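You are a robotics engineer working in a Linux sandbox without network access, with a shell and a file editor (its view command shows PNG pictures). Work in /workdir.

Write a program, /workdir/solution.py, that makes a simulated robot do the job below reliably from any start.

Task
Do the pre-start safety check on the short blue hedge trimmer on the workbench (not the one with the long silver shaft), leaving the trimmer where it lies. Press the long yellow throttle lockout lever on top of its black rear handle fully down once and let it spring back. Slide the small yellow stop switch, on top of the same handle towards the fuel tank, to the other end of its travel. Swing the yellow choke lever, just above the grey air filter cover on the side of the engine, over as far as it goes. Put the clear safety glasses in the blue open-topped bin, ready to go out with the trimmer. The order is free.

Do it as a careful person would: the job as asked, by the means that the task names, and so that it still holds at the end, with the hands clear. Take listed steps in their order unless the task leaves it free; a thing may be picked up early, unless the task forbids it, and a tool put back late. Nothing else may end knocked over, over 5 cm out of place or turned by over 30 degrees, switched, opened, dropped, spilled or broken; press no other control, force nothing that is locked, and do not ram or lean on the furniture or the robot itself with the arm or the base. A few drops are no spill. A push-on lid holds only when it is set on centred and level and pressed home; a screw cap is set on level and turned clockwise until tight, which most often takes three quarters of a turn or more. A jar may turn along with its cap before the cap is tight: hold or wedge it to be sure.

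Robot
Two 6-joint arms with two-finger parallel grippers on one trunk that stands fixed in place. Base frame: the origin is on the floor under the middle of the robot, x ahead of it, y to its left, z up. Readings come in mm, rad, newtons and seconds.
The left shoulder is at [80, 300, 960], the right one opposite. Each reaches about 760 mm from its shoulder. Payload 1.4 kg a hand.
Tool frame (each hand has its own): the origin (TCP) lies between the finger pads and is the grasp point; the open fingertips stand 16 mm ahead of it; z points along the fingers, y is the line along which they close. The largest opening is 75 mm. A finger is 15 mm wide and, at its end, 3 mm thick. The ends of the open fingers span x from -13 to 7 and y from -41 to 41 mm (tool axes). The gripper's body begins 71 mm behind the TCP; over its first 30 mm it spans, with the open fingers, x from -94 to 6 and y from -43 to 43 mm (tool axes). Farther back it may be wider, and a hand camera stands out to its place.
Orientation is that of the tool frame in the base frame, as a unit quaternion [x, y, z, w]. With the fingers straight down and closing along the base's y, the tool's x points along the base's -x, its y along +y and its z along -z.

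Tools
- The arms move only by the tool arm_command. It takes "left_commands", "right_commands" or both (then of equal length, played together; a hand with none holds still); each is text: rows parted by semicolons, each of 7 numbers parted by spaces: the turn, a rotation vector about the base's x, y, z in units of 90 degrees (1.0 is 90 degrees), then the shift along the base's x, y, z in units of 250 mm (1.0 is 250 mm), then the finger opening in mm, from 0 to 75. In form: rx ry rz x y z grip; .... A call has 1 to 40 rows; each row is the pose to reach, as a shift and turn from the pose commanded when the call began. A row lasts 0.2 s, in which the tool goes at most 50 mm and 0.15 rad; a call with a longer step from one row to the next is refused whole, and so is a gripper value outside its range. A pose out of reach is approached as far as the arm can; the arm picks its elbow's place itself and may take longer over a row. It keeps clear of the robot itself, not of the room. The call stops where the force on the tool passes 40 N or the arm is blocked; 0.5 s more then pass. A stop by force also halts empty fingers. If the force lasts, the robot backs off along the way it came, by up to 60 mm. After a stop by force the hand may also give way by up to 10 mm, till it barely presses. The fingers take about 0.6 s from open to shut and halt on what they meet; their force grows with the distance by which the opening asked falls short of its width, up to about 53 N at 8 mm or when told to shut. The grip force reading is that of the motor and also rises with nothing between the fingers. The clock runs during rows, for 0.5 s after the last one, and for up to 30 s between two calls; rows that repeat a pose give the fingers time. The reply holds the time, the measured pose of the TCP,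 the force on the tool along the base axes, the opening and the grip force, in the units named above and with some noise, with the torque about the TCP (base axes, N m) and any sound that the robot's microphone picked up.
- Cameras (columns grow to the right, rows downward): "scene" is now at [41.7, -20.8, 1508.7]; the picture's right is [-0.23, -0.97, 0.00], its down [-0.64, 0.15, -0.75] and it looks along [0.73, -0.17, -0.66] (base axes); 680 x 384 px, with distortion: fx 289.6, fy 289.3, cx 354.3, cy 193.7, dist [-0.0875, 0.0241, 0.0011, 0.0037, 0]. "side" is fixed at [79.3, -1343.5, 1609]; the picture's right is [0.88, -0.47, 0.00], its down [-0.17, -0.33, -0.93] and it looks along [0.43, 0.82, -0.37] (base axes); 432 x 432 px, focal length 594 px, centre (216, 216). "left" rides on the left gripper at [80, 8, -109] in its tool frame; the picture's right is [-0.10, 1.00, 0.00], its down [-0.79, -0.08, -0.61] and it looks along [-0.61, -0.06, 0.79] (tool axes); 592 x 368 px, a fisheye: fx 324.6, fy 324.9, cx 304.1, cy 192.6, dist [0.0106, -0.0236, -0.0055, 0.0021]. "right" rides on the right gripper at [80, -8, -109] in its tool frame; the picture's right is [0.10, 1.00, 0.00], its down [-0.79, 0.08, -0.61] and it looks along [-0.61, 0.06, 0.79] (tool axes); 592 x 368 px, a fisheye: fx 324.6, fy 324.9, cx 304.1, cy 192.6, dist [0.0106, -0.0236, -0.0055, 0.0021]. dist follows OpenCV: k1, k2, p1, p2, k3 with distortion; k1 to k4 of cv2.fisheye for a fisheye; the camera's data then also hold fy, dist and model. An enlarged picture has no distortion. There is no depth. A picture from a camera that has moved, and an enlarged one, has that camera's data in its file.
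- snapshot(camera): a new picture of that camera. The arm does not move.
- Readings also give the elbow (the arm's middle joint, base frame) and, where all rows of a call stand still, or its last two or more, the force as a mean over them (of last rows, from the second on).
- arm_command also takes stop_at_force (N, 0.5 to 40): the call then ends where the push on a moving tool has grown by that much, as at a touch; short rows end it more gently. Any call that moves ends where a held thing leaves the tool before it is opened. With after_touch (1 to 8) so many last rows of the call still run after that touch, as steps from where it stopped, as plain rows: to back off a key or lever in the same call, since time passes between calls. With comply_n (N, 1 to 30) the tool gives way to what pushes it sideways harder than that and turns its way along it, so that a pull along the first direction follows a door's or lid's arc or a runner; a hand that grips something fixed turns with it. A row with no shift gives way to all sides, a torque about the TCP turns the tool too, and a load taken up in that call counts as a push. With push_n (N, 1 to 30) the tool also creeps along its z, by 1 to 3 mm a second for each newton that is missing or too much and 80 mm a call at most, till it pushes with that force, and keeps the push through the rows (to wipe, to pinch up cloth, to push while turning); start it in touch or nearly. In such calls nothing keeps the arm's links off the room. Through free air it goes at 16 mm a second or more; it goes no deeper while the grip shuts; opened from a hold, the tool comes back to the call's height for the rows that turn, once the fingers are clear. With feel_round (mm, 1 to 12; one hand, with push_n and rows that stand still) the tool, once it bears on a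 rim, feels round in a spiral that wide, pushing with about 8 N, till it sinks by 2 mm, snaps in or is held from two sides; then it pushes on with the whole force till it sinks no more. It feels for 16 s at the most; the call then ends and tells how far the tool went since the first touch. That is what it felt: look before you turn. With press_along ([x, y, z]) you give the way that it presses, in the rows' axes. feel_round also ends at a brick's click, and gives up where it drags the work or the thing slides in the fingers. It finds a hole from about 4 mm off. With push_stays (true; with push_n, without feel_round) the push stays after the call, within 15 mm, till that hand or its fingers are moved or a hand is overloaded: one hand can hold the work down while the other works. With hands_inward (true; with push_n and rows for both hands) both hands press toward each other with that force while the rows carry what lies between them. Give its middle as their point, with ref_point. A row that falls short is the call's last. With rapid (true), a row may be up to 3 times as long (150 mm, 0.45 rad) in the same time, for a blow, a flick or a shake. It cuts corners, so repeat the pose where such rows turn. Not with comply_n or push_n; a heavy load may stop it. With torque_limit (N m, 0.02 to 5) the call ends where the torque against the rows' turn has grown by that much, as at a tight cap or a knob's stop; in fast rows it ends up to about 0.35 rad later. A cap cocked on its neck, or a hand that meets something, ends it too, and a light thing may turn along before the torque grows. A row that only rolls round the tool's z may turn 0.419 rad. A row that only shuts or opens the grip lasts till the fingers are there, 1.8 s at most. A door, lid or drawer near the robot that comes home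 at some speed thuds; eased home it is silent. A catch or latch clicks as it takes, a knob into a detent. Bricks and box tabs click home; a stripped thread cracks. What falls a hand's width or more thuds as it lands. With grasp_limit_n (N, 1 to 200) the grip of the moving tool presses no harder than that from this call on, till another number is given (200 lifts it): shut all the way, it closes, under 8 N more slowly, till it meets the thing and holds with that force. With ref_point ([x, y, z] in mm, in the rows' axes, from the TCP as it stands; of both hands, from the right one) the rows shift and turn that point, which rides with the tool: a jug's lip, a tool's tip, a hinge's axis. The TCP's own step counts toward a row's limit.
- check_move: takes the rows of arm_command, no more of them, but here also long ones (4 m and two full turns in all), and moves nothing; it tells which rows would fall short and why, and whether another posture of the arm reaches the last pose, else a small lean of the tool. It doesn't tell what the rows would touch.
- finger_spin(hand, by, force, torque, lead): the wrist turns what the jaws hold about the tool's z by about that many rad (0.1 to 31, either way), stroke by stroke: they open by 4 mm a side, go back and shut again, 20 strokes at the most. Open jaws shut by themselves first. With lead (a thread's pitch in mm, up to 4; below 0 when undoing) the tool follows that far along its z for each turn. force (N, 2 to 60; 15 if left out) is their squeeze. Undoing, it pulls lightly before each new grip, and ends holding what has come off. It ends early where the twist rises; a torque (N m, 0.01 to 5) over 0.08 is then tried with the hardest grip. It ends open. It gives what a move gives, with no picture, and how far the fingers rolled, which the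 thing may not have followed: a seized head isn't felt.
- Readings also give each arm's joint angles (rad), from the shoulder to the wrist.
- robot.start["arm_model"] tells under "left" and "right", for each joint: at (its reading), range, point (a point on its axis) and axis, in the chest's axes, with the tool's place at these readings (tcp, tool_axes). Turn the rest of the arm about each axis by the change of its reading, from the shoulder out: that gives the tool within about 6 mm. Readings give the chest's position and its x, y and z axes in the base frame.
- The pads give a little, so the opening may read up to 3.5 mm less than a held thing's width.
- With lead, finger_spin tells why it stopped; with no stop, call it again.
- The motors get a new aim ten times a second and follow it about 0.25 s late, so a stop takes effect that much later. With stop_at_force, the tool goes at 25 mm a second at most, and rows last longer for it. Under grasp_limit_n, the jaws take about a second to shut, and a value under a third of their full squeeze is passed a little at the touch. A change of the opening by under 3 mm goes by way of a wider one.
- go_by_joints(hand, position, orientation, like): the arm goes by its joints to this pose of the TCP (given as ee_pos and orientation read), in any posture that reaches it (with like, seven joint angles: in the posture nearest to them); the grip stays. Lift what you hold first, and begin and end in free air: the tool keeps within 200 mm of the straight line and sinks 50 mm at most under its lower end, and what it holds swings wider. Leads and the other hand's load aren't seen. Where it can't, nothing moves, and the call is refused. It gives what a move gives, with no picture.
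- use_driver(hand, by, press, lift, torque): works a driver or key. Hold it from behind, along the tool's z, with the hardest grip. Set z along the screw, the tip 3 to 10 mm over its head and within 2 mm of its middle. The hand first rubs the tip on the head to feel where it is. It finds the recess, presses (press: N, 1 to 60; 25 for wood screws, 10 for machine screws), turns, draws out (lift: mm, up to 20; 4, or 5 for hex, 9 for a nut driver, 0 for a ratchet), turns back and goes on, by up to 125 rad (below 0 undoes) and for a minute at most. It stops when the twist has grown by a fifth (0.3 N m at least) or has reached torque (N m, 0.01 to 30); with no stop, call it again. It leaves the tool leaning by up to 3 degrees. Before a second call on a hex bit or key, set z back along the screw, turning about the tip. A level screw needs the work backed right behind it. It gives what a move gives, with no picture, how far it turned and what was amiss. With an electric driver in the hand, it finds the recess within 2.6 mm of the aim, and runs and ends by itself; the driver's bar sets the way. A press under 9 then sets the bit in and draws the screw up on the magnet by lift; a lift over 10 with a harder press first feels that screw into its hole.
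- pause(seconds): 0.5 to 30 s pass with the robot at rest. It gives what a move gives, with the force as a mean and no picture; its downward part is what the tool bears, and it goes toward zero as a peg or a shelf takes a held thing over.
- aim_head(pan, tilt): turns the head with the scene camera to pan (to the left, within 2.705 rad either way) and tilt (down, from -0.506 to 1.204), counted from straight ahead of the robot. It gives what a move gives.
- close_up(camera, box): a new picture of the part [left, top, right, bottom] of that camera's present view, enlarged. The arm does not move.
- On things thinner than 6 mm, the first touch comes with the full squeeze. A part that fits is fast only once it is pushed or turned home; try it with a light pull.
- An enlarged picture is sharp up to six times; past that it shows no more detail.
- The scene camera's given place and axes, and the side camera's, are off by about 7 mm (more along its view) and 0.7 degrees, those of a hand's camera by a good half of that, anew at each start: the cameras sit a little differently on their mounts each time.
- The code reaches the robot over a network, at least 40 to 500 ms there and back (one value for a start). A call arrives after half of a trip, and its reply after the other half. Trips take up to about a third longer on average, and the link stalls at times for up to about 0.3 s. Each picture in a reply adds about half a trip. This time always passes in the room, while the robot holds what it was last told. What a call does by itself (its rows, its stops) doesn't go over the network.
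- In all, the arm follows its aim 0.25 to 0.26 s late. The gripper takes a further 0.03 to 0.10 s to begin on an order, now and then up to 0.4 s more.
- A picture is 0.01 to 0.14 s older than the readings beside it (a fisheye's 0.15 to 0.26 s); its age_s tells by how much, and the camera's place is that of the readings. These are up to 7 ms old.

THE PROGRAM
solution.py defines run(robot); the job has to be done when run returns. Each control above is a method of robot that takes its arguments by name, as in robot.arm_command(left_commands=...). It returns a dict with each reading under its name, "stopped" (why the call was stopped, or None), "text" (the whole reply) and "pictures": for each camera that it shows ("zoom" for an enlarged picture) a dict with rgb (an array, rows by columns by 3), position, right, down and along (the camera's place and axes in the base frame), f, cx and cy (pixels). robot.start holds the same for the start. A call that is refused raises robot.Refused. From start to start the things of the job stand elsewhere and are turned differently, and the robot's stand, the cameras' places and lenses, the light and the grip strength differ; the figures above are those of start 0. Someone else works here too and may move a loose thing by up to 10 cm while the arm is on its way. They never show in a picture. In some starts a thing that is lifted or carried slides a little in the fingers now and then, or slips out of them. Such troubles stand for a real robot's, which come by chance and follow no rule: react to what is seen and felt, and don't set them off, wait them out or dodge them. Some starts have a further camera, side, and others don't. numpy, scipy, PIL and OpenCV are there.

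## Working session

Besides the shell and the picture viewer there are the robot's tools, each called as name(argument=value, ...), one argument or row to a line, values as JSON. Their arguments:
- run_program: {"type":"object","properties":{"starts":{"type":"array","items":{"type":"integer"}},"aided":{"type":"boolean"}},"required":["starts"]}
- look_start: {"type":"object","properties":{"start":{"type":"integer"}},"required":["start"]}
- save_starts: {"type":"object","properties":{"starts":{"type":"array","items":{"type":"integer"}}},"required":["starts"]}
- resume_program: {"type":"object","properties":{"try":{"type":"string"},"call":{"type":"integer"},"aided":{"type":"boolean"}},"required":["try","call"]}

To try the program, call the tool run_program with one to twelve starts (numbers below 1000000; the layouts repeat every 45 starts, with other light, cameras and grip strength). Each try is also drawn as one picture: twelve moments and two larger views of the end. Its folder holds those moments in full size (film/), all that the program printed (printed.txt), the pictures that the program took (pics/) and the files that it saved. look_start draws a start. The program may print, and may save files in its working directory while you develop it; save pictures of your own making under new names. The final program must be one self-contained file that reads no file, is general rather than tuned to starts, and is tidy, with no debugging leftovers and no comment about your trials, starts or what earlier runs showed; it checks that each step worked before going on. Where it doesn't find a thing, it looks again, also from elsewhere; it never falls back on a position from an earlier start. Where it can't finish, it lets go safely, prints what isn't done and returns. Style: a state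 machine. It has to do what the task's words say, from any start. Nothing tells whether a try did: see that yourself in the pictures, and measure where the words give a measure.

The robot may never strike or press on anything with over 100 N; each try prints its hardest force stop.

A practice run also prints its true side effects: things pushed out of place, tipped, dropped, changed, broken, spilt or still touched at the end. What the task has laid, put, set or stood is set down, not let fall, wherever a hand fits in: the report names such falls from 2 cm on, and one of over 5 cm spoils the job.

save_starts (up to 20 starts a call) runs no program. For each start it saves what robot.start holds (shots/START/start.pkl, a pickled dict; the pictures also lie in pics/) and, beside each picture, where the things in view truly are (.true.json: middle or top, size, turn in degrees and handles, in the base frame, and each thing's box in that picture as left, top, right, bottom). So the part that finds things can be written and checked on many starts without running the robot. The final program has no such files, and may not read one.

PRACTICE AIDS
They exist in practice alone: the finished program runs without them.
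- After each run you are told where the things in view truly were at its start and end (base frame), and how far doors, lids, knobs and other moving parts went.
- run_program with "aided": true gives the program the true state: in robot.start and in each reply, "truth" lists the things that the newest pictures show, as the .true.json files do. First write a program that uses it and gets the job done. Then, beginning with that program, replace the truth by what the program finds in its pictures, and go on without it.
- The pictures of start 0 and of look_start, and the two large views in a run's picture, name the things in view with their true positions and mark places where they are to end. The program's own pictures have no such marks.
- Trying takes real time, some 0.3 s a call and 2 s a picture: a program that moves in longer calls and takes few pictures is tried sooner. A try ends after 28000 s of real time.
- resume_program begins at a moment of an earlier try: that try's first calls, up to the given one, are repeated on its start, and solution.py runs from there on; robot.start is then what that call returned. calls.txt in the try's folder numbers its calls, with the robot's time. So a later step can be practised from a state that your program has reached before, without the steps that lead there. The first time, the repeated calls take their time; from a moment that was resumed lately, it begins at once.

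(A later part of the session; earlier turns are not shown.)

run_program(
  starts=[2,15,23,5,40,18],
  aided=true,
)

```text
start 2: the program ran to its end; ended at 38 s after 27 calls; force stops 0; side effects: trimmer lockout was not taken as far as it goes; trimmer choke was not taken as far as it goes; picture: runs/011_start2/film.png
truly, at the start (base frame, mm): short hedge trimmer throttle lockout lever middle [690.0, 310.0, 1046.0], turned to -0.0 degrees (shut 0.0, open 9.0); short hedge trimmer stop switch middle [690.0, 251.0, 1065.0], slid to -0.0 (shut 0.0, open 11.0); short hedge trimmer choke lever middle [628.0, 39.0, 1065.0], turned to 0.0 degrees (shut 0.0, open 45.0); safety glasses middle [541.0, -123.0, 941.0], turned 93.0 degrees; parts bin middle [599.0, -405.0, 982.0], turned -40.0 degrees; safety glasses left temple middle [510.0, -130.0, 947.0], turned to -0.0 degrees (shut 0.0, open 88.0); safety glasses right temple middle [517.0, -120.0, 947.0], turned to -0.0 degrees (shut 0.0, open 88.0); short hedge trimmer throttle trigger middle [690.0, 272.0, 1012.0], turned to -0.0 degrees (shut 0.0, open 22.0); short hedge trimmer primer bulb middle [632.0, 98.0, 995.0], slid to -0.0 (shut 0.0, open 6.0); short hedge trimmer filter cover knob middle [586.0, 45.0, 1023.0], turned to 0.0 degrees (shut 0.0, open 90.0); short hedge trimmer air filter cover middle [601.0, 45.0, 1024.0], turned to 0.0 degrees (shut 0.0, open 100.0); short hedge trimmer fuel cap middle [690.0, 170.0, 1062.0], turned -90.0 degrees; short hedge trimmer starter handle middle [645.0, 135.0, 1123.0], slid to -0.0 (shut 0.0, open 450.0); short hedge trimmer spark plug boot middle [655.0, -30.0, 1036.0], turned to -0.0 degrees (shut 0.0, open 38.0); short hedge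 trimmer middle [692.0, 126.0, 1024.0], turned -90.0 degrees
truly, at the end (base frame, mm): short hedge trimmer throttle lockout lever middle [690.0, 310.0, 1046.0], turned to -0.0 degrees (shut 0.0, open 9.0); short hedge trimmer stop switch middle [690.0, 251.0, 1065.0], slid to -0.0 (shut 0.0, open 11.0); short hedge trimmer choke lever middle [628.0, 39.0, 1065.0], turned to 0.0 degrees (shut 0.0, open 45.0); safety glasses middle [541.0, -123.0, 941.0], turned 93.0 degrees; parts bin middle [599.0, -405.0, 982.0], turned -40.0 degrees; short hedge trimmer filter cover knob middle [586.0, 45.0, 1023.0], turned to 0.0 degrees (shut 0.0, open 90.0); short hedge trimmer air filter cover middle [601.0, 45.0, 1024.0], turned to 0.0 degrees (shut 0.0, open 100.0); short hedge trimmer starter handle middle [645.0, 135.0, 1123.0], slid to -0.0 (shut 0.0, open 450.0); short hedge trimmer primer bulb middle [632.0, 98.0, 995.0], slid to -0.0 (shut 0.0, open 6.0); short hedge trimmer spark plug boot middle [655.0, -30.0, 1036.0], turned to -0.0 degrees (shut 0.0, open 38.0); short hedge trimmer middle [692.0, 126.0, 1024.0], turned -90.0 degrees; short hedge trimmer fuel cap middle [690.0, 170.0, 1062.0], turned -90.0 degrees; safety glasses right temple middle [517.0, -120.0, 947.0], turned to -0.0 degrees (shut 0.0, open 88.0); safety glasses left temple middle [510.0, -130.0, 947.0], turned to -0.0 degrees (shut 0.0, open 88.0); short hedge trimmer throttle trigger middle [690.0, 272.0, 1012.0], turned to -0.0 degrees (shut 0.0, open 22.0)
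truly, parts that move: short hedge trimmer throttle lockout lever turns from 0 (shut) to 9 (open) degrees: -0 at the start, -0 to -0 on the way, -0 at the end; short hedge trimmer stop switch slides from 0 (shut) to 11 (open) mm: -0 at the start, -0 to -0 on the way, -0 at the end; short hedge trimmer choke lever turns from 0 (shut) to 45 (open) degrees: 0 at the start, 0 to 0 on the way, 0 at the end; safety glasses left temple turns from 0 (shut) to 88 (open) degrees: -0 at the start, -0 to -0 on the way, -0 at the end; safety glasses right temple turns from 0 (shut) to 88 (open) degrees: -0 at the start, -0 to -0 on the way, -0 at the end; short hedge trimmer throttle trigger turns from 0 (shut) to 22 (open) degrees: -0 at the start, -0 to -0 on the way, -0 at the end; short hedge trimmer primer bulb slides from 0 (shut) to 6 (open) mm: -0 at the start, -0 to -0 on the way, -0 at the end; short hedge trimmer filter cover knob turns from 0 (shut) to 90 (open) degrees: 0 at the start, 0 to 0 on the way, 0 at the end

start 15: the program crashed; ended at 5 s after 3 calls; force stops 0; side effects: trimmer lockout was not taken as far as it goes; trimmer choke was not taken as far as it goes; picture: runs/011_start15/film.png
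truly, at the start (base frame, mm): short hedge trimmer throttle lockout lever middle [679.0, -438.0, 1046.0], turned to -0.0 degrees (shut 0.0, open 9.0); short hedge trimmer stop switch middle [637.0, -480.0, 1065.0], slid to -0.0 (shut 0.0, open 11.0); short hedge trimmer choke lever middle [444.0, -586.0, 1065.0], turned to 0.0 degrees (shut 0.0, open 45.0); safety glasses middle [300.0, -580.0, 941.0], turned 23.0 degrees; parts bin middle [167.0, -877.0, 982.0], turned 112.0 degrees; safety glasses left temple middle [284.0, -553.0, 947.0], turned to -0.0 degrees (shut 0.0, open 88.0); safety glasses right temple middle [295.0, -556.0, 947.0], turned to -0.0 degrees (shut 0.0, open 88.0); short hedge trimmer filter cover knob middle [418.0, -552.0, 1023.0], turned to 0.0 degrees (shut 0.0, open 90.0); short hedge trimmer air filter cover middle [429.0, -563.0, 1024.0], turned to 0.0 degrees (shut 0.0, open 100.0); short hedge trimmer primer bulb middle [488.0, -547.0, 995.0], slid to -0.0 (shut 0.0, open 6.0); short hedge trimmer middle [550.0, -570.0, 1024.0], turned -135.0 degrees; short hedge trimmer starter handle middle [524.0, -531.0, 1123.0], slid to -0.0 (shut 0.0, open 450.0); short hedge trimmer spark plug boot middle [414.0, -654.0, 1036.0], turned to -0.0 degrees (shut 0.0, open 38.0); short hedge trimmer throttle trigger middle [652.0, -465.0, 1012.0], turned to -0.0 degrees (shut 0.0, open 22.0); short hedge trimmer fuel cap middle [580.0, -537.0, 1062.0], turned -135.0 degrees
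truly, at the end (base frame, mm): short hedge trimmer throttle lockout lever middle [679.0, -438.0, 1046.0], turned to -0.0 degrees (shut 0.0, open 9.0); short hedge trimmer stop switch middle [637.0, -480.0, 1065.0], slid to -0.0 (shut 0.0, open 11.0); short hedge trimmer choke lever middle [444.0, -586.0, 1065.0], turned to 0.0 degrees (shut 0.0, open 45.0); safety glasses middle [300.0, -580.0, 941.0], turned 23.0 degrees; parts bin middle [167.0, -877.0, 982.0], turned 112.0 degrees; safety glasses left temple middle [284.0, -553.0, 947.0], turned to -0.0 degrees (shut 0.0, open 88.0); safety glasses right temple middle [295.0, -556.0, 947.0], turned to -0.0 degrees (shut 0.0, open 88.0); short hedge trimmer filter cover knob middle [418.0, -552.0, 1023.0], turned to 0.0 degrees (shut 0.0, open 90.0); short hedge trimmer air filter cover middle [429.0, -563.0, 1024.0], turned to 0.0 degrees (shut 0.0, open 100.0); short hedge trimmer primer bulb middle [488.0, -547.0, 995.0], slid to -0.0 (shut 0.0, open 6.0); short hedge trimmer starter handle middle [524.0, -531.0, 1123.0], slid to -0.0 (shut 0.0, open 450.0); short hedge trimmer spark plug boot middle [414.0, -654.0, 1036.0], turned to -0.0 degrees (shut 0.0, open 38.0); short hedge trimmer fuel cap middle [580.0, -537.0, 1062.0], turned -135.0 degrees; short hedge trimmer middle [550.0, -570.0, 1024.0], turned -135.0 degrees; short hedge trimmer throttle trigger middle [652.0, -465.0, 1012.0], turned to -0.0 degrees (shut 0.0, open 22.0)
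truly, parts that move: short hedge trimmer throttle lockout lever turns from 0 (shut) to 9 (open) degrees: -0 at the start, -0 to -0 on the way, -0 at the end; short hedge trimmer stop switch slides from 0 (shut) to 11 (open) mm: -0 at the start, -0 to -0 on the way, -0 at the end; short hedge trimmer choke lever turns from 0 (shut) to 45 (open) degrees: 0 at the start, 0 to 0 on the way, 0 at the end; safety glasses left temple turns from 0 (shut) to 88 (open) degrees: -0 at the start, -0 to -0 on the way, -0 at the end; safety glasses right temple turns from 0 (shut) to 88 (open) degrees: -0 at the start, -0 to -0 on the way, -0 at the end; short hedge trimmer filter cover knob turns from 0 (shut) to 90 (open) degrees: 0 at the start, 0 to 0 on the way, 0 at the end; short hedge trimmer air filter cover turns from 0 (shut) to 100 (open) degrees: 0 at the start, 0 to 0 on the way, 0 at the end; short hedge trimmer primer bulb slides from 0 (shut) to 6 (open) mm: -0 at the start, -0 to -0 on the way, -0 at the end
Traceback (most recent call last):
  File "solution.py", line 353, in run
    a.swing(q1,q2)
    ~~~~~~~^^^^^^^
  File "solution.py", line 308, in swing
    coarse = [self.chain.forward(q + (goal - q) * share)[0] for share in np.linspace(0, 1, 9)]
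                                      ~~~~~^~~
TypeError: unsupported operand type(s) for -: 'NoneType' and 'float'

start 23: the program crashed; ended at 11 s after 10 calls; force stops 0; side effects: trimmer lockout was not taken as far as it goes; trimmer choke was not taken as far as it goes; picture: runs/011_start23/film.png
truly, at the start (base frame, mm): short hedge trimmer throttle lockout lever middle [740.0, 298.0, 1046.0], turned to -0.0 degrees (shut 0.0, open 9.0); short hedge trimmer stop switch middle [740.0, 239.0, 1065.0], slid to -0.0 (shut 0.0, open 11.0); short hedge trimmer choke lever middle [678.0, 27.0, 1065.0], turned to 0.0 degrees (shut 0.0, open 45.0); safety glasses middle [552.0, -105.0, 941.0], turned 73.0 degrees; parts bin middle [773.0, -396.0, 982.0], turned 109.0 degrees; safety glasses left temple middle [522.0, -100.0, 947.0], turned to -0.0 degrees (shut 0.0, open 88.0); safety glasses right temple middle [531.0, -94.0, 947.0], turned to 0.0 degrees (shut 0.0, open 88.0); short hedge trimmer throttle trigger middle [740.0, 260.0, 1012.0], turned to -0.0 degrees (shut 0.0, open 22.0); short hedge trimmer primer bulb middle [682.0, 86.0, 995.0], slid to -0.0 (shut 0.0, open 6.0); short hedge trimmer filter cover knob middle [636.0, 33.0, 1023.0], turned to 0.0 degrees (shut 0.0, open 90.0); short hedge trimmer air filter cover middle [651.0, 33.0, 1024.0], turned to 0.0 degrees (shut 0.0, open 100.0); short hedge trimmer fuel cap middle [740.0, 158.0, 1062.0], turned -90.0 degrees; short hedge trimmer starter handle middle [695.0, 123.0, 1123.0], slid to -0.0 (shut 0.0, open 450.0); short hedge trimmer spark plug boot middle [705.0, -42.0, 1036.0], turned to -0.0 degrees (shut 0.0, open 38.0); short hedge trimmer middle [742.0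, 114.0, 1024.0], turned -90.0 degrees
truly, at the end (base frame, mm): short hedge trimmer throttle lockout lever middle [740.0, 298.0, 1046.0], turned to -0.0 degrees (shut 0.0, open 9.0); short hedge trimmer choke lever middle [678.0, 27.0, 1065.0], turned to 0.0 degrees (shut 0.0, open 45.0); safety glasses middle [552.0, -105.0, 941.0], turned 73.0 degrees; parts bin middle [773.0, -396.0, 982.0], turned 109.0 degrees
truly, parts that move: short hedge trimmer throttle lockout lever turns from 0 (shut) to 9 (open) degrees: -0 at the start, -0 to -0 on the way, -0 at the end; short hedge trimmer stop switch slides from 0 (shut) to 11 (open) mm: -0 at the start, -0 to -0 on the way, -0 at the end; short hedge trimmer choke lever turns from 0 (shut) to 45 (open) degrees: 0 at the start, 0 to 0 on the way, 0 at the end; safety glasses left temple turns from 0 (shut) to 88 (open) degrees: -0 at the start, -0 to -0 on the way, -0 at the end; safety glasses right temple turns from 0 (shut) to 88 (open) degrees: 0 at the start, 0 to 0 on the way, 0 at the end; short hedge trimmer throttle trigger turns from 0 (shut) to 22 (open) degrees: -0 at the start, -0 to -0 on the way, -0 at the end; short hedge trimmer primer bulb slides from 0 (shut) to 6 (open) mm: -0 at the start, -0 to -0 on the way, -0 at the end; short hedge trimmer filter cover knob turns from 0 (shut) to 90 (open) degrees: 0 at the start, 0 to 0 on the way, 0 at the end
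Traceback (most recent call last):
  File "solution.py", line 368, in run
    a.swing(a.chain.solve(park_pose(a,az2)),qc,grip=75); shot('cal')
    ~~~~~~~^^^^^^^^^^^^^^^^^^^^^^^^^^^^^^^^^^^^^^^^^^^^
  File "solution.py", line 308, in swing
    coarse = [self.chain.forward(q + (goal - q) * share)[0] for share in np.linspace(0, 1, 9)]
                                      ~~~~~^~~
TypeError: unsupported operand type(s) for -: 'NoneType' and 'float'

start 5: the program ran to its end; ended at 30 s after 27 calls; force stops 0; side effects: trimmer lockout was not taken as far as it goes; trimmer choke was not taken as far as it goes; picture: runs/011_start5/film.png
truly, at the start (base frame, mm): short hedge trimmer throttle lockout lever middle [590.0, 172.0, 1046.0], turned to -0.0 degrees (shut 0.0, open 9.0); short hedge trimmer stop switch middle [590.0, 113.0, 1065.0], slid to -0.0 (shut 0.0, open 11.0); short hedge trimmer choke lever middle [528.0, -99.0, 1065.0], turned to 0.0 degrees (shut 0.0, open 45.0); safety glasses middle [410.0, -226.0, 941.0], turned -67.0 degrees; parts bin middle [545.0, -572.0, 982.0], turned -12.0 degrees; safety glasses right temple middle [433.0, -221.0, 947.0], turned to -0.0 degrees (shut 0.0, open 88.0); safety glasses left temple middle [436.0, -210.0, 947.0], turned to -0.0 degrees (shut 0.0, open 88.0); short hedge trimmer throttle trigger middle [590.0, 134.0, 1012.0], turned to -0.0 degrees (shut 0.0, open 22.0); short hedge trimmer spark plug boot middle [555.0, -168.0, 1036.0], turned to -0.0 degrees (shut 0.0, open 38.0); short hedge trimmer filter cover knob middle [486.0, -93.0, 1023.0], turned to 0.0 degrees (shut 0.0, open 90.0); short hedge trimmer air filter cover middle [501.0, -93.0, 1024.0], turned to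 0.0 degrees (shut 0.0, open 100.0); short hedge trimmer primer bulb middle [532.0, -40.0, 995.0], slid to -0.0 (shut 0.0, open 6.0); short hedge trimmer fuel cap middle [590.0, 32.0, 1062.0], turned -90.0 degrees; short hedge trimmer middle [592.0, -12.0, 1024.0], turned -90.0 degrees
truly, at the end (base frame, mm): short hedge trimmer throttle lockout lever middle [590.0, 172.0, 1046.0], turned to -0.0 degrees (shut 0.0, open 9.0); short hedge trimmer stop switch middle [590.0, 113.0, 1065.0], slid to -0.0 (shut 0.0, open 11.0); short hedge trimmer choke lever middle [528.0, -99.0, 1065.0], turned to 0.0 degrees (shut 0.0, open 45.0); safety glasses middle [410.0, -226.0, 941.0], turned -67.0 degrees; parts bin middle [545.0, -572.0, 982.0], turned -12.0 degrees; short hedge trimmer filter cover knob middle [486.0, -93.0, 1023.0], turned to 0.0 degrees (shut 0.0, open 90.0); short hedge trimmer air filter cover middle [501.0, -93.0, 1024.0], turned to 0.0 degrees (shut 0.0, open 100.0); short hedge trimmer starter handle middle [545.0, -3.0, 1123.0], slid to -0.0 (shut 0.0, open 450.0); short hedge trimmer primer bulb middle [532.0, -40.0, 995.0], slid to -0.0 (shut 0.0, open 6.0); short hedge trimmer spark plug boot middle [555.0, -168.0, 1036.0], turned to -0.0 degrees (shut 0.0, open 38.0); short hedge trimmer middle [592.0, -12.0, 1024.0], turned -90.0 degrees; short hedge trimmer fuel cap middle [590.0, 32.0, 1062.0], turned -90.0 degrees; safety glasses left temple middle [436.0, -210.0, 947.0], turned to -0.0 degrees (shut 0.0, open 88.0); safety glasses right temple middle [433.0, -221.0, 947.0], turned to -0.0 degrees (shut 0.0, open 88.0); short hedge trimmer throttle trigger middle [590.0, 134.0, 1012.0], turned to -0.0 degrees (shut 0.0, open 22.0)
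truly, parts that move: short hedge trimmer throttle lockout lever turns from 0 (shut) to 9 (open) degrees: -0 at the start, -0 to -0 on the way, -0 at the end; short hedge trimmer stop switch slides from 0 (shut) to 11 (open) mm: -0 at the start, -0 to -0 on the way, -0 at the end; short hedge trimmer choke lever turns from 0 (shut) to 45 (open) degrees: 0 at the start, 0 to 0 on the way, 0 at the end; safety glasses right temple turns from 0 (shut) to 88 (open) degrees: -0 at the start, -0 to -0 on the way, -0 at the end; safety glasses left temple turns from 0 (shut) to 88 (open) degrees: -0 at the start, -0 to -0 on the way, -0 at the end; short hedge trimmer throttle trigger turns from 0 (shut) to 22 (open) degrees: -0 at the start, -0 to -0 on the way, -0 at the end; short hedge trimmer spark plug boot turns from 0 (shut) to 38 (open) degrees: -0 at the start, -0 to -0 on the way, -0 at the end; short hedge trimmer filter cover knob turns from 0 (shut) to 90 (open) degrees: 0 at the start, 0 to 0 on the way, 0 at the end

start 40: the program ran to its end; ended at 27 s after 27 calls; force stops 0; side effects: trimmer lockout was not taken as far as it goes; trimmer choke was not taken as far as it goes; picture: runs/011_start40/film.png
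truly, at the start (base frame, mm): short hedge trimmer throttle lockout lever middle [590.0, 358.0, 1046.0], turned to -0.0 degrees (shut 0.0, open 9.0); short hedge trimmer stop switch middle [590.0, 299.0, 1065.0], slid to -0.0 (shut 0.0, open 11.0); short hedge trimmer choke lever middle [528.0, 87.0, 1065.0], turned to 0.0 degrees (shut 0.0, open 45.0); safety glasses middle [564.0, -145.0, 941.0], turned -179.0 degrees; parts bin middle [579.0, -320.0, 982.0], turned -60.0 degrees; safety glasses right temple middle [560.0, -169.0, 947.0], turned to -0.0 degrees (shut 0.0, open 88.0); safety glasses left temple middle [569.0, -176.0, 947.0], turned to -0.0 degrees (shut 0.0, open 88.0); short hedge trimmer primer bulb middle [532.0, 146.0, 995.0], slid to -0.0 (shut 0.0, open 6.0); short hedge trimmer filter cover knob middle [486.0, 93.0, 1023.0], turned to 0.0 degrees (shut 0.0, open 90.0); short hedge trimmer throttle trigger middle [590.0, 320.0, 1012.0], turned to -0.0 degrees (shut 0.0, open 22.0); short hedge trimmer air filter cover middle [501.0, 93.0, 1024.0], turned to 0.0 degrees (shut 0.0, open 100.0); short hedge trimmer fuel cap middle [590.0, 218.0, 1062.0], turned -90.0 degrees; short hedge trimmer starter handle middle [545.0, 183.0, 1123.0], slid to -0.0 (shut 0.0, open 450.0); short hedge trimmer middle [592.0, 174.0, 1024.0], turned -90.0 degrees; short hedge trimmer spark plug boot middle [555.0, 18.0, 1036.0], turned to -0.0 degrees (shut 0.0, open 38.0)
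truly, at the end (base frame, mm): short hedge trimmer choke lever middle [528.0, 87.0, 1065.0], turned to 0.0 degrees (shut 0.0, open 45.0); safety glasses middle [564.0, -145.0, 941.0], turned -179.0 degrees; parts bin middle [579.0, -320.0, 982.0], turned -60.0 degrees; short hedge trimmer filter cover knob middle [486.0, 93.0, 1023.0], turned to 0.0 degrees (shut 0.0, open 90.0); short hedge trimmer air filter cover middle [501.0, 93.0, 1024.0], turned to 0.0 degrees (shut 0.0, open 100.0); short hedge trimmer starter handle middle [545.0, 183.0, 1123.0], slid to -0.0 (shut 0.0, open 450.0); short hedge trimmer primer bulb middle [532.0, 146.0, 995.0], slid to -0.0 (shut 0.0, open 6.0); short hedge trimmer spark plug boot middle [555.0, 18.0, 1036.0], turned to -0.0 degrees (shut 0.0, open 38.0); short hedge trimmer middle [592.0, 174.0, 1024.0], turned -90.0 degrees; short hedge trimmer fuel cap middle [590.0, 218.0, 1062.0], turned -90.0 degrees; short hedge trimmer throttle trigger middle [590.0, 320.0, 1012.0], turned to -0.0 degrees (shut 0.0, open 22.0); safety glasses right temple middle [560.0, -169.0, 947.0], turned to -0.0 degrees (shut 0.0, open 88.0); safety glasses left temple middle [569.0, -176.0, 947.0], turned to -0.0 degrees (shut 0.0, open 88.0)
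truly, parts that move: short hedge trimmer throttle lockout lever turns from 0 (shut) to 9 (open) degrees: -0 at the start, -0 to -0 on the way, -0 at the end; short hedge trimmer stop switch slides from 0 (shut) to 11 (open) mm: -0 at the start, -0 to -0 on the way, -0 at the end; short hedge trimmer choke lever turns from 0 (shut) to 45 (open) degrees: 0 at the start, 0 to 0 on the way, 0 at the end; safety glasses right temple turns from 0 (shut) to 88 (open) degrees: -0 at the start, -0 to -0 on the way, -0 at the end; safety glasses left temple turns from 0 (shut) to 88 (open) degrees: -0 at the start, -0 to -0 on the way, -0 at the end; short hedge trimmer primer bulb slides from 0 (shut) to 6 (open) mm: -0 at the start, -0 to -0 on the way, -0 at the end; short hedge trimmer filter cover knob turns from 0 (shut) to 90 (open) degrees: 0 at the start, 0 to 0 on the way, 0 at the end; short hedge trimmer throttle trigger turns from 0 (shut) to 22 (open) degrees: -0 at the start, -0 to -0 on the way, -0 at the end

start 18: the program ran to its end; ended at 28 s after 27 calls; force stops 0; side effects: trimmer lockout was not taken as far as it goes; trimmer choke was not taken as far as it goes; picture: runs/011_start18/film.png
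truly, at the start (base frame, mm): short hedge trimmer throttle lockout lever middle [627.0, 520.0, 1046.0], turned to -0.0 degrees (shut 0.0, open 9.0); short hedge trimmer stop switch middle [627.0, 461.0, 1065.0], slid to -0.0 (shut 0.0, open 11.0); short hedge trimmer choke lever middle [565.0, 249.0, 1065.0], turned to 0.0 degrees (shut 0.0, open 45.0); safety glasses middle [498.0, 70.0, 941.0], turned -90.0 degrees; parts bin middle [638.0, -194.0, 982.0], turned -146.0 degrees; short hedge trimmer filter cover knob middle [523.0, 255.0, 1023.0], turned to 0.0 degrees (shut 0.0, open 90.0); short hedge trimmer air filter cover middle [538.0, 255.0, 1024.0], turned to 0.0 degrees (shut 0.0, open 100.0); short hedge trimmer primer bulb middle [569.0, 308.0, 995.0], slid to -0.0 (shut 0.0, open 6.0); safety glasses left temple middle [529.0, 75.0, 947.0], turned to -0.0 degrees (shut 0.0, open 88.0); safety glasses right temple middle [522.0, 66.0, 947.0], turned to -0.0 degrees (shut 0.0, open 88.0); short hedge trimmer spark plug boot middle [592.0, 180.0, 1036.0], turned to -0.0 degrees (shut 0.0, open 38.0); short hedge trimmer middle [629.0, 336.0, 1024.0], turned -90.0 degrees; short hedge trimmer starter handle middle [582.0, 345.0, 1123.0], slid to -0.0 (shut 0.0, open 450.0); short hedge trimmer fuel cap middle [627.0, 380.0, 1062.0], turned -90.0 degrees; short hedge trimmer throttle trigger middle [627.0, 482.0, 1012.0], turned to -0.0 degrees (shut 0.0, open 22.0)
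truly, at the end (base frame, mm): short hedge trimmer throttle lockout lever middle [627.0, 520.0, 1046.0], turned to -0.0 degrees (shut 0.0, open 9.0); short hedge trimmer stop switch middle [627.0, 461.0, 1065.0], slid to -0.0 (shut 0.0, open 11.0); short hedge trimmer choke lever middle [565.0, 249.0, 1065.0], turned to 0.0 degrees (shut 0.0, open 45.0); safety glasses middle [498.0, 70.0, 941.0], turned -90.0 degrees; parts bin middle [638.0, -194.0, 982.0], turned -146.0 degrees; short hedge trimmer filter cover knob middle [523.0, 255.0, 1023.0], turned to 0.0 degrees (shut 0.0, open 90.0); short hedge trimmer air filter cover middle [538.0, 255.0, 1024.0], turned to 0.0 degrees (shut 0.0, open 100.0); short hedge trimmer starter handle middle [582.0, 345.0, 1123.0], slid to -0.0 (shut 0.0, open 450.0); short hedge trimmer primer bulb middle [569.0, 308.0, 995.0], slid to -0.0 (shut 0.0, open 6.0); short hedge trimmer spark plug boot middle [592.0, 180.0, 1036.0], turned to -0.0 degrees (shut 0.0, open 38.0); short hedge trimmer middle [629.0, 336.0, 1024.0], turned -90.0 degrees; short hedge trimmer fuel cap middle [627.0, 380.0, 1062.0], turned -90.0 degrees; safety glasses left temple middle [529.0, 75.0, 947.0], turned to -0.0 degrees (shut 0.0, open 88.0); safety glasses right temple middle [522.0, 66.0, 947.0], turned to -0.0 degrees (shut 0.0, open 88.0)
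truly, parts that move: short hedge trimmer throttle lockout lever turns from 0 (shut) to 9 (open) degrees: -0 at the start, -0 to -0 on the way, -0 at the end; short hedge trimmer stop switch slides from 0 (shut) to 11 (open) mm: -0 at the start, -0 to -0 on the way, -0 at the end; short hedge trimmer choke lever turns from 0 (shut) to 45 (open) degrees: 0 at the start, 0 to 0 on the way, 0 at the end; short hedge trimmer filter cover knob turns from 0 (shut) to 90 (open) degrees: 0 at the start, 0 to 0 on the way, 0 at the end; short hedge trimmer air filter cover turns from 0 (shut) to 100 (open) degrees: 0 at the start, 0 to 0 on the way, 0 at the end; short hedge trimmer primer bulb slides from 0 (shut) to 6 (open) mm: -0 at the start, -0 to -0 on the way, -0 at the end; safety glasses left temple turns from 0 (shut) to 88 (open) degrees: -0 at the start, -0 to -0 on the way, -0 at the end; safety glasses right temple turns from 0 (shut) to 88 (open) degrees: -0 at the start, -0 to -0 on the way, -0 at the end
```

```bash
cd /workdir && ls dev dev/src runs && cat dev/src/10_geom.py
```

```text
dev:
build.sh
cams.pkl
cams2.pkl
cams3.pkl
carve.py
e1.py
e2.py
e3.py
e4.py
e5.py
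gauge.py
lib0.py
lib1.py
lib2.py
m0.png
m1.png
m2.png
m3.png
mont.py
reach.py
reach2.py
screws.pkl
screws.py
sfm.py
sfm2.py
sfm3.py
sfm4.py
sfm_m.pkl
sfm_x.pkl
shapes.pkl
shp.py
sol.py
src
t.py
tab.py
truth.py
v.png

dev/src:
10_geom.py
30_arm.py

runs:
004_start0
005_start17
006_start17
007_start38
008_start38
009_start38
010_start2
011_start15
011_start18
011_start2
011_start23
011_start40
011_start5
import itertools

import cv2
import numpy as np
from scipy.optimize import least_squares
from scipy.spatial.transform import Rotation

UP = np.array([0.0, 0.0, 1.0])
BENCH_Z = 920.0


class Trouble(Exception):
    """A step could not be carried out."""


# ---------------------------------------------------------------- geometry

def vec(*values):
    return np.array(values, float)


def norm(v):
    return np.linalg.norm(v, axis=-1)


def unit(v):
    return v / np.maximum(norm(v), 1e-9)[..., None]


def rotation(rotvec):
    return cv2.Rodrigues(np.asarray(rotvec, float))[0]


def rotvec_of(matrix):
    return Rotation.from_matrix(matrix).as_rotvec()


def turn(axis, degrees):
    return rotation(np.eye(3)["xyz".index(axis)] * np.radians(degrees))


def orthonormal(matrix):
    u, _, vt = np.linalg.svd(np.asarray(matrix, float))
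    return u @ vt


def bearing(v):
    return np.degrees(np.arctan2(v[1], v[0]))


def tool_axes(heading, dip, roll=0.0):
    """Fingers pointing along `heading`, `dip` below level; at roll 0 the camera hangs below."""
    return turn("z", heading) @ turn("y", 90 + dip) @ turn("z", roll)


class Pose:
    """A rigid placement; calling it takes points from its own frame to the outer one."""

    def __init__(self, axes, origin):
        self.R = np.asarray(axes, float)
        self.p = np.asarray(origin, float)

    def __call__(self, points):
        return np.asarray(points, float) @ self.R.T + self.p

    def __matmul__(self, other):
        return Pose(self.R @ other.R, self(other.p))

    def local(self, points):
        return (np.asarray(points, float) - self.p) @ self.R

    def inverse(self):
        return Pose(self.R.T, -self.p @ self.R)

    def shifted(self, shift):
        return Pose(self.R, self.p + shift)

    def turned(self, matrix, about):
        return Pose(matrix @ self.R, about + matrix @ (self.p - about))

    @property
    def yaw(self):
        return bearing(self.R[:, 0])


def box_corners(centre, half, tilt=0.0):
    signs = np.array(list(itertools.product((-1, 1), repeat=3)))
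    return signs * half @ turn("x", tilt).T + centre


def box_distance(points, boxes):
    """Signed distance from each point to the nearest of the boxes [x0, x1, y0, y1, z0, z1]."""
    out = np.maximum(boxes[:, 0::2] - points[..., None, :], points[..., None, :] - boxes[:, 1::2])
    return (norm(np.maximum(out, 0)) + np.minimum(out.max(-1), 0)).min(-1)


def behind_boxes(eye, points, boxes):
    """Which of the points the boxes hide from the eye."""
    ray = (points - eye)[:, None, :] + 1e-9
    a, b = (boxes[:, 0::2] - eye) / ray, (boxes[:, 1::2] - eye) / ray
    enter, leave = np.minimum(a, b).max(-1), np.maximum(a, b).min(-1)
    return ((enter < leave) & (enter > 0) & (enter < 1)).any(-1)


# ---------------------------------------------------------------- pictures

class View:
    """A picture together with the camera that took it."""

    def __init__(self, picture):
        self.rgb = np.asarray(picture["rgb"], np.float32)
        self.size = np.array(self.rgb.shape[1::-1])
        self.eye = np.array(picture["position"], float)
        self.axes = orthonormal([picture["right"], picture["down"], picture["along"]])
        self.focal = vec(picture["f"], picture.get("fy", picture["f"]))
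        self.centre = vec(picture["cx"], picture["cy"])
        self.fisheye = picture.get("model") == "fisheye"
        self.dist = np.array(picture.get("dist", np.zeros(5)), float)
        self.blind = np.zeros(self.rgb.shape[:2], np.uint8)

    def project(self, points):
        x, y, z = np.moveaxis((np.asarray(points, float) - self.eye) @ self.axes.T, -1, 0)
        if self.fisheye:
            r = np.hypot(x, y) + 1e-9
            angle = np.arctan2(r, z)
            scale = angle * np.polyval([*self.dist[3::-1], 1], np.minimum(angle, 1.3) ** 2) / r
            u, v = x * scale, y * scale
        else:
            k1, k2, p1, p2, k3 = self.dist
            x, y = (np.clip(c / np.maximum(z, 1e-3), -3, 3) for c in (x, y))
            r2 = x * x + y * y
            radial = np.polyval([k3, k2, k1, 1], np.minimum(r2, 3))
            u = x * radial + 2 * p1 * x * y + p2 * (r2 + 2 * x * x)
            v = y * radial + p1 * (r2 + 2 * y * y) + 2 * p2 * x * y
        return np.stack([u, v], -1) * self.focal + self.centre

    def rays(self, pixels):
        flat = ((np.asarray(pixels, float) - self.centre) / self.focal).reshape(-1, 1, 2)
        undistort = cv2.fisheye.undistortPoints if self.fisheye else cv2.undistortPoints
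        flat = undistort(flat, np.eye(3), self.dist).reshape(-1, 2)
        return unit(np.c_[flat, np.ones(len(flat))] @ self.axes)

    def on_level(self, pixels, z):
        """Where the rays through the pixels meet the level plane at height z."""
        rays = self.rays(pixels)
        return self.eye + rays * ((z - self.eye[2]) / np.minimum(rays[:, 2], -1e-3))[:, None]

    def pixels_per_mm(self, points):
        offset = np.asarray(points, float) - self.eye
        return self.focal[0] / (norm(offset) if self.fisheye else np.abs(offset @ self.axes[2]))

    def shows(self, pixels, margin=2):
        inside = ((pixels >= margin) & (pixels <= self.size - 1 - margin)).all(-1)
        return inside & (sample(self.blind, pixels, cv2.INTER_NEAREST) == 0)


def sample(image, pixels, how=cv2.INTER_LINEAR):
    """The image's values at an array of pixel positions; zero outside it."""
    shape, count = pixels.shape[:-1], pixels[..., 0].size
    grid = np.zeros(((count // 1000 + 1) * 1000, 2), np.float32)
    grid[:count] = pixels.reshape(-1, 2)
    values = cv2.remap(image, grid.reshape(-1, 1000, 2), None, how)
    return values.reshape(-1, *image.shape[2:])[:count].reshape(*shape, *image.shape[2:])


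def ramp(values, low, high):
    return np.clip((values - low) / (high - low), 0, 1).astype(np.float32)


def blur(image, sigma):
    return cv2.GaussianBlur(image, (0, 0), sigma)


def yellowness(rgb):
    r, g, b = np.moveaxis(rgb, -1, 0)
    return ramp((np.minimum(r, g) - b) / (g + 12), 0.42, 0.6) * ramp(g / (r + 5), 0.5, 0.6)


def blueness(rgb):
    r, _, b = np.moveaxis(rgb, -1, 0)
    return ramp((b - r) / (b + 15), 0.12, 0.3)


def darkness(rgb):
    value = rgb.max(-1)
    return ramp(value / np.percentile(value, 80), 0.4, 0.22)


def peak_of(scores):
    """The (column, row) of the highest score, to a fraction of a cell, or None at the border."""
    row, col = np.unravel_index(scores.argmax(), scores.shape)
    if not (0 < row < scores.shape[0] - 1 and 0 < col < scores.shape[1] - 1):
        return None
    lines = scores[row, col - 1:col + 2], scores[row - 1:row + 2, col]
    return vec(col, row) + [0.5 * (a - c) / min(a - 2 * b + c, -1e-9) for a, b, c in lines]
```

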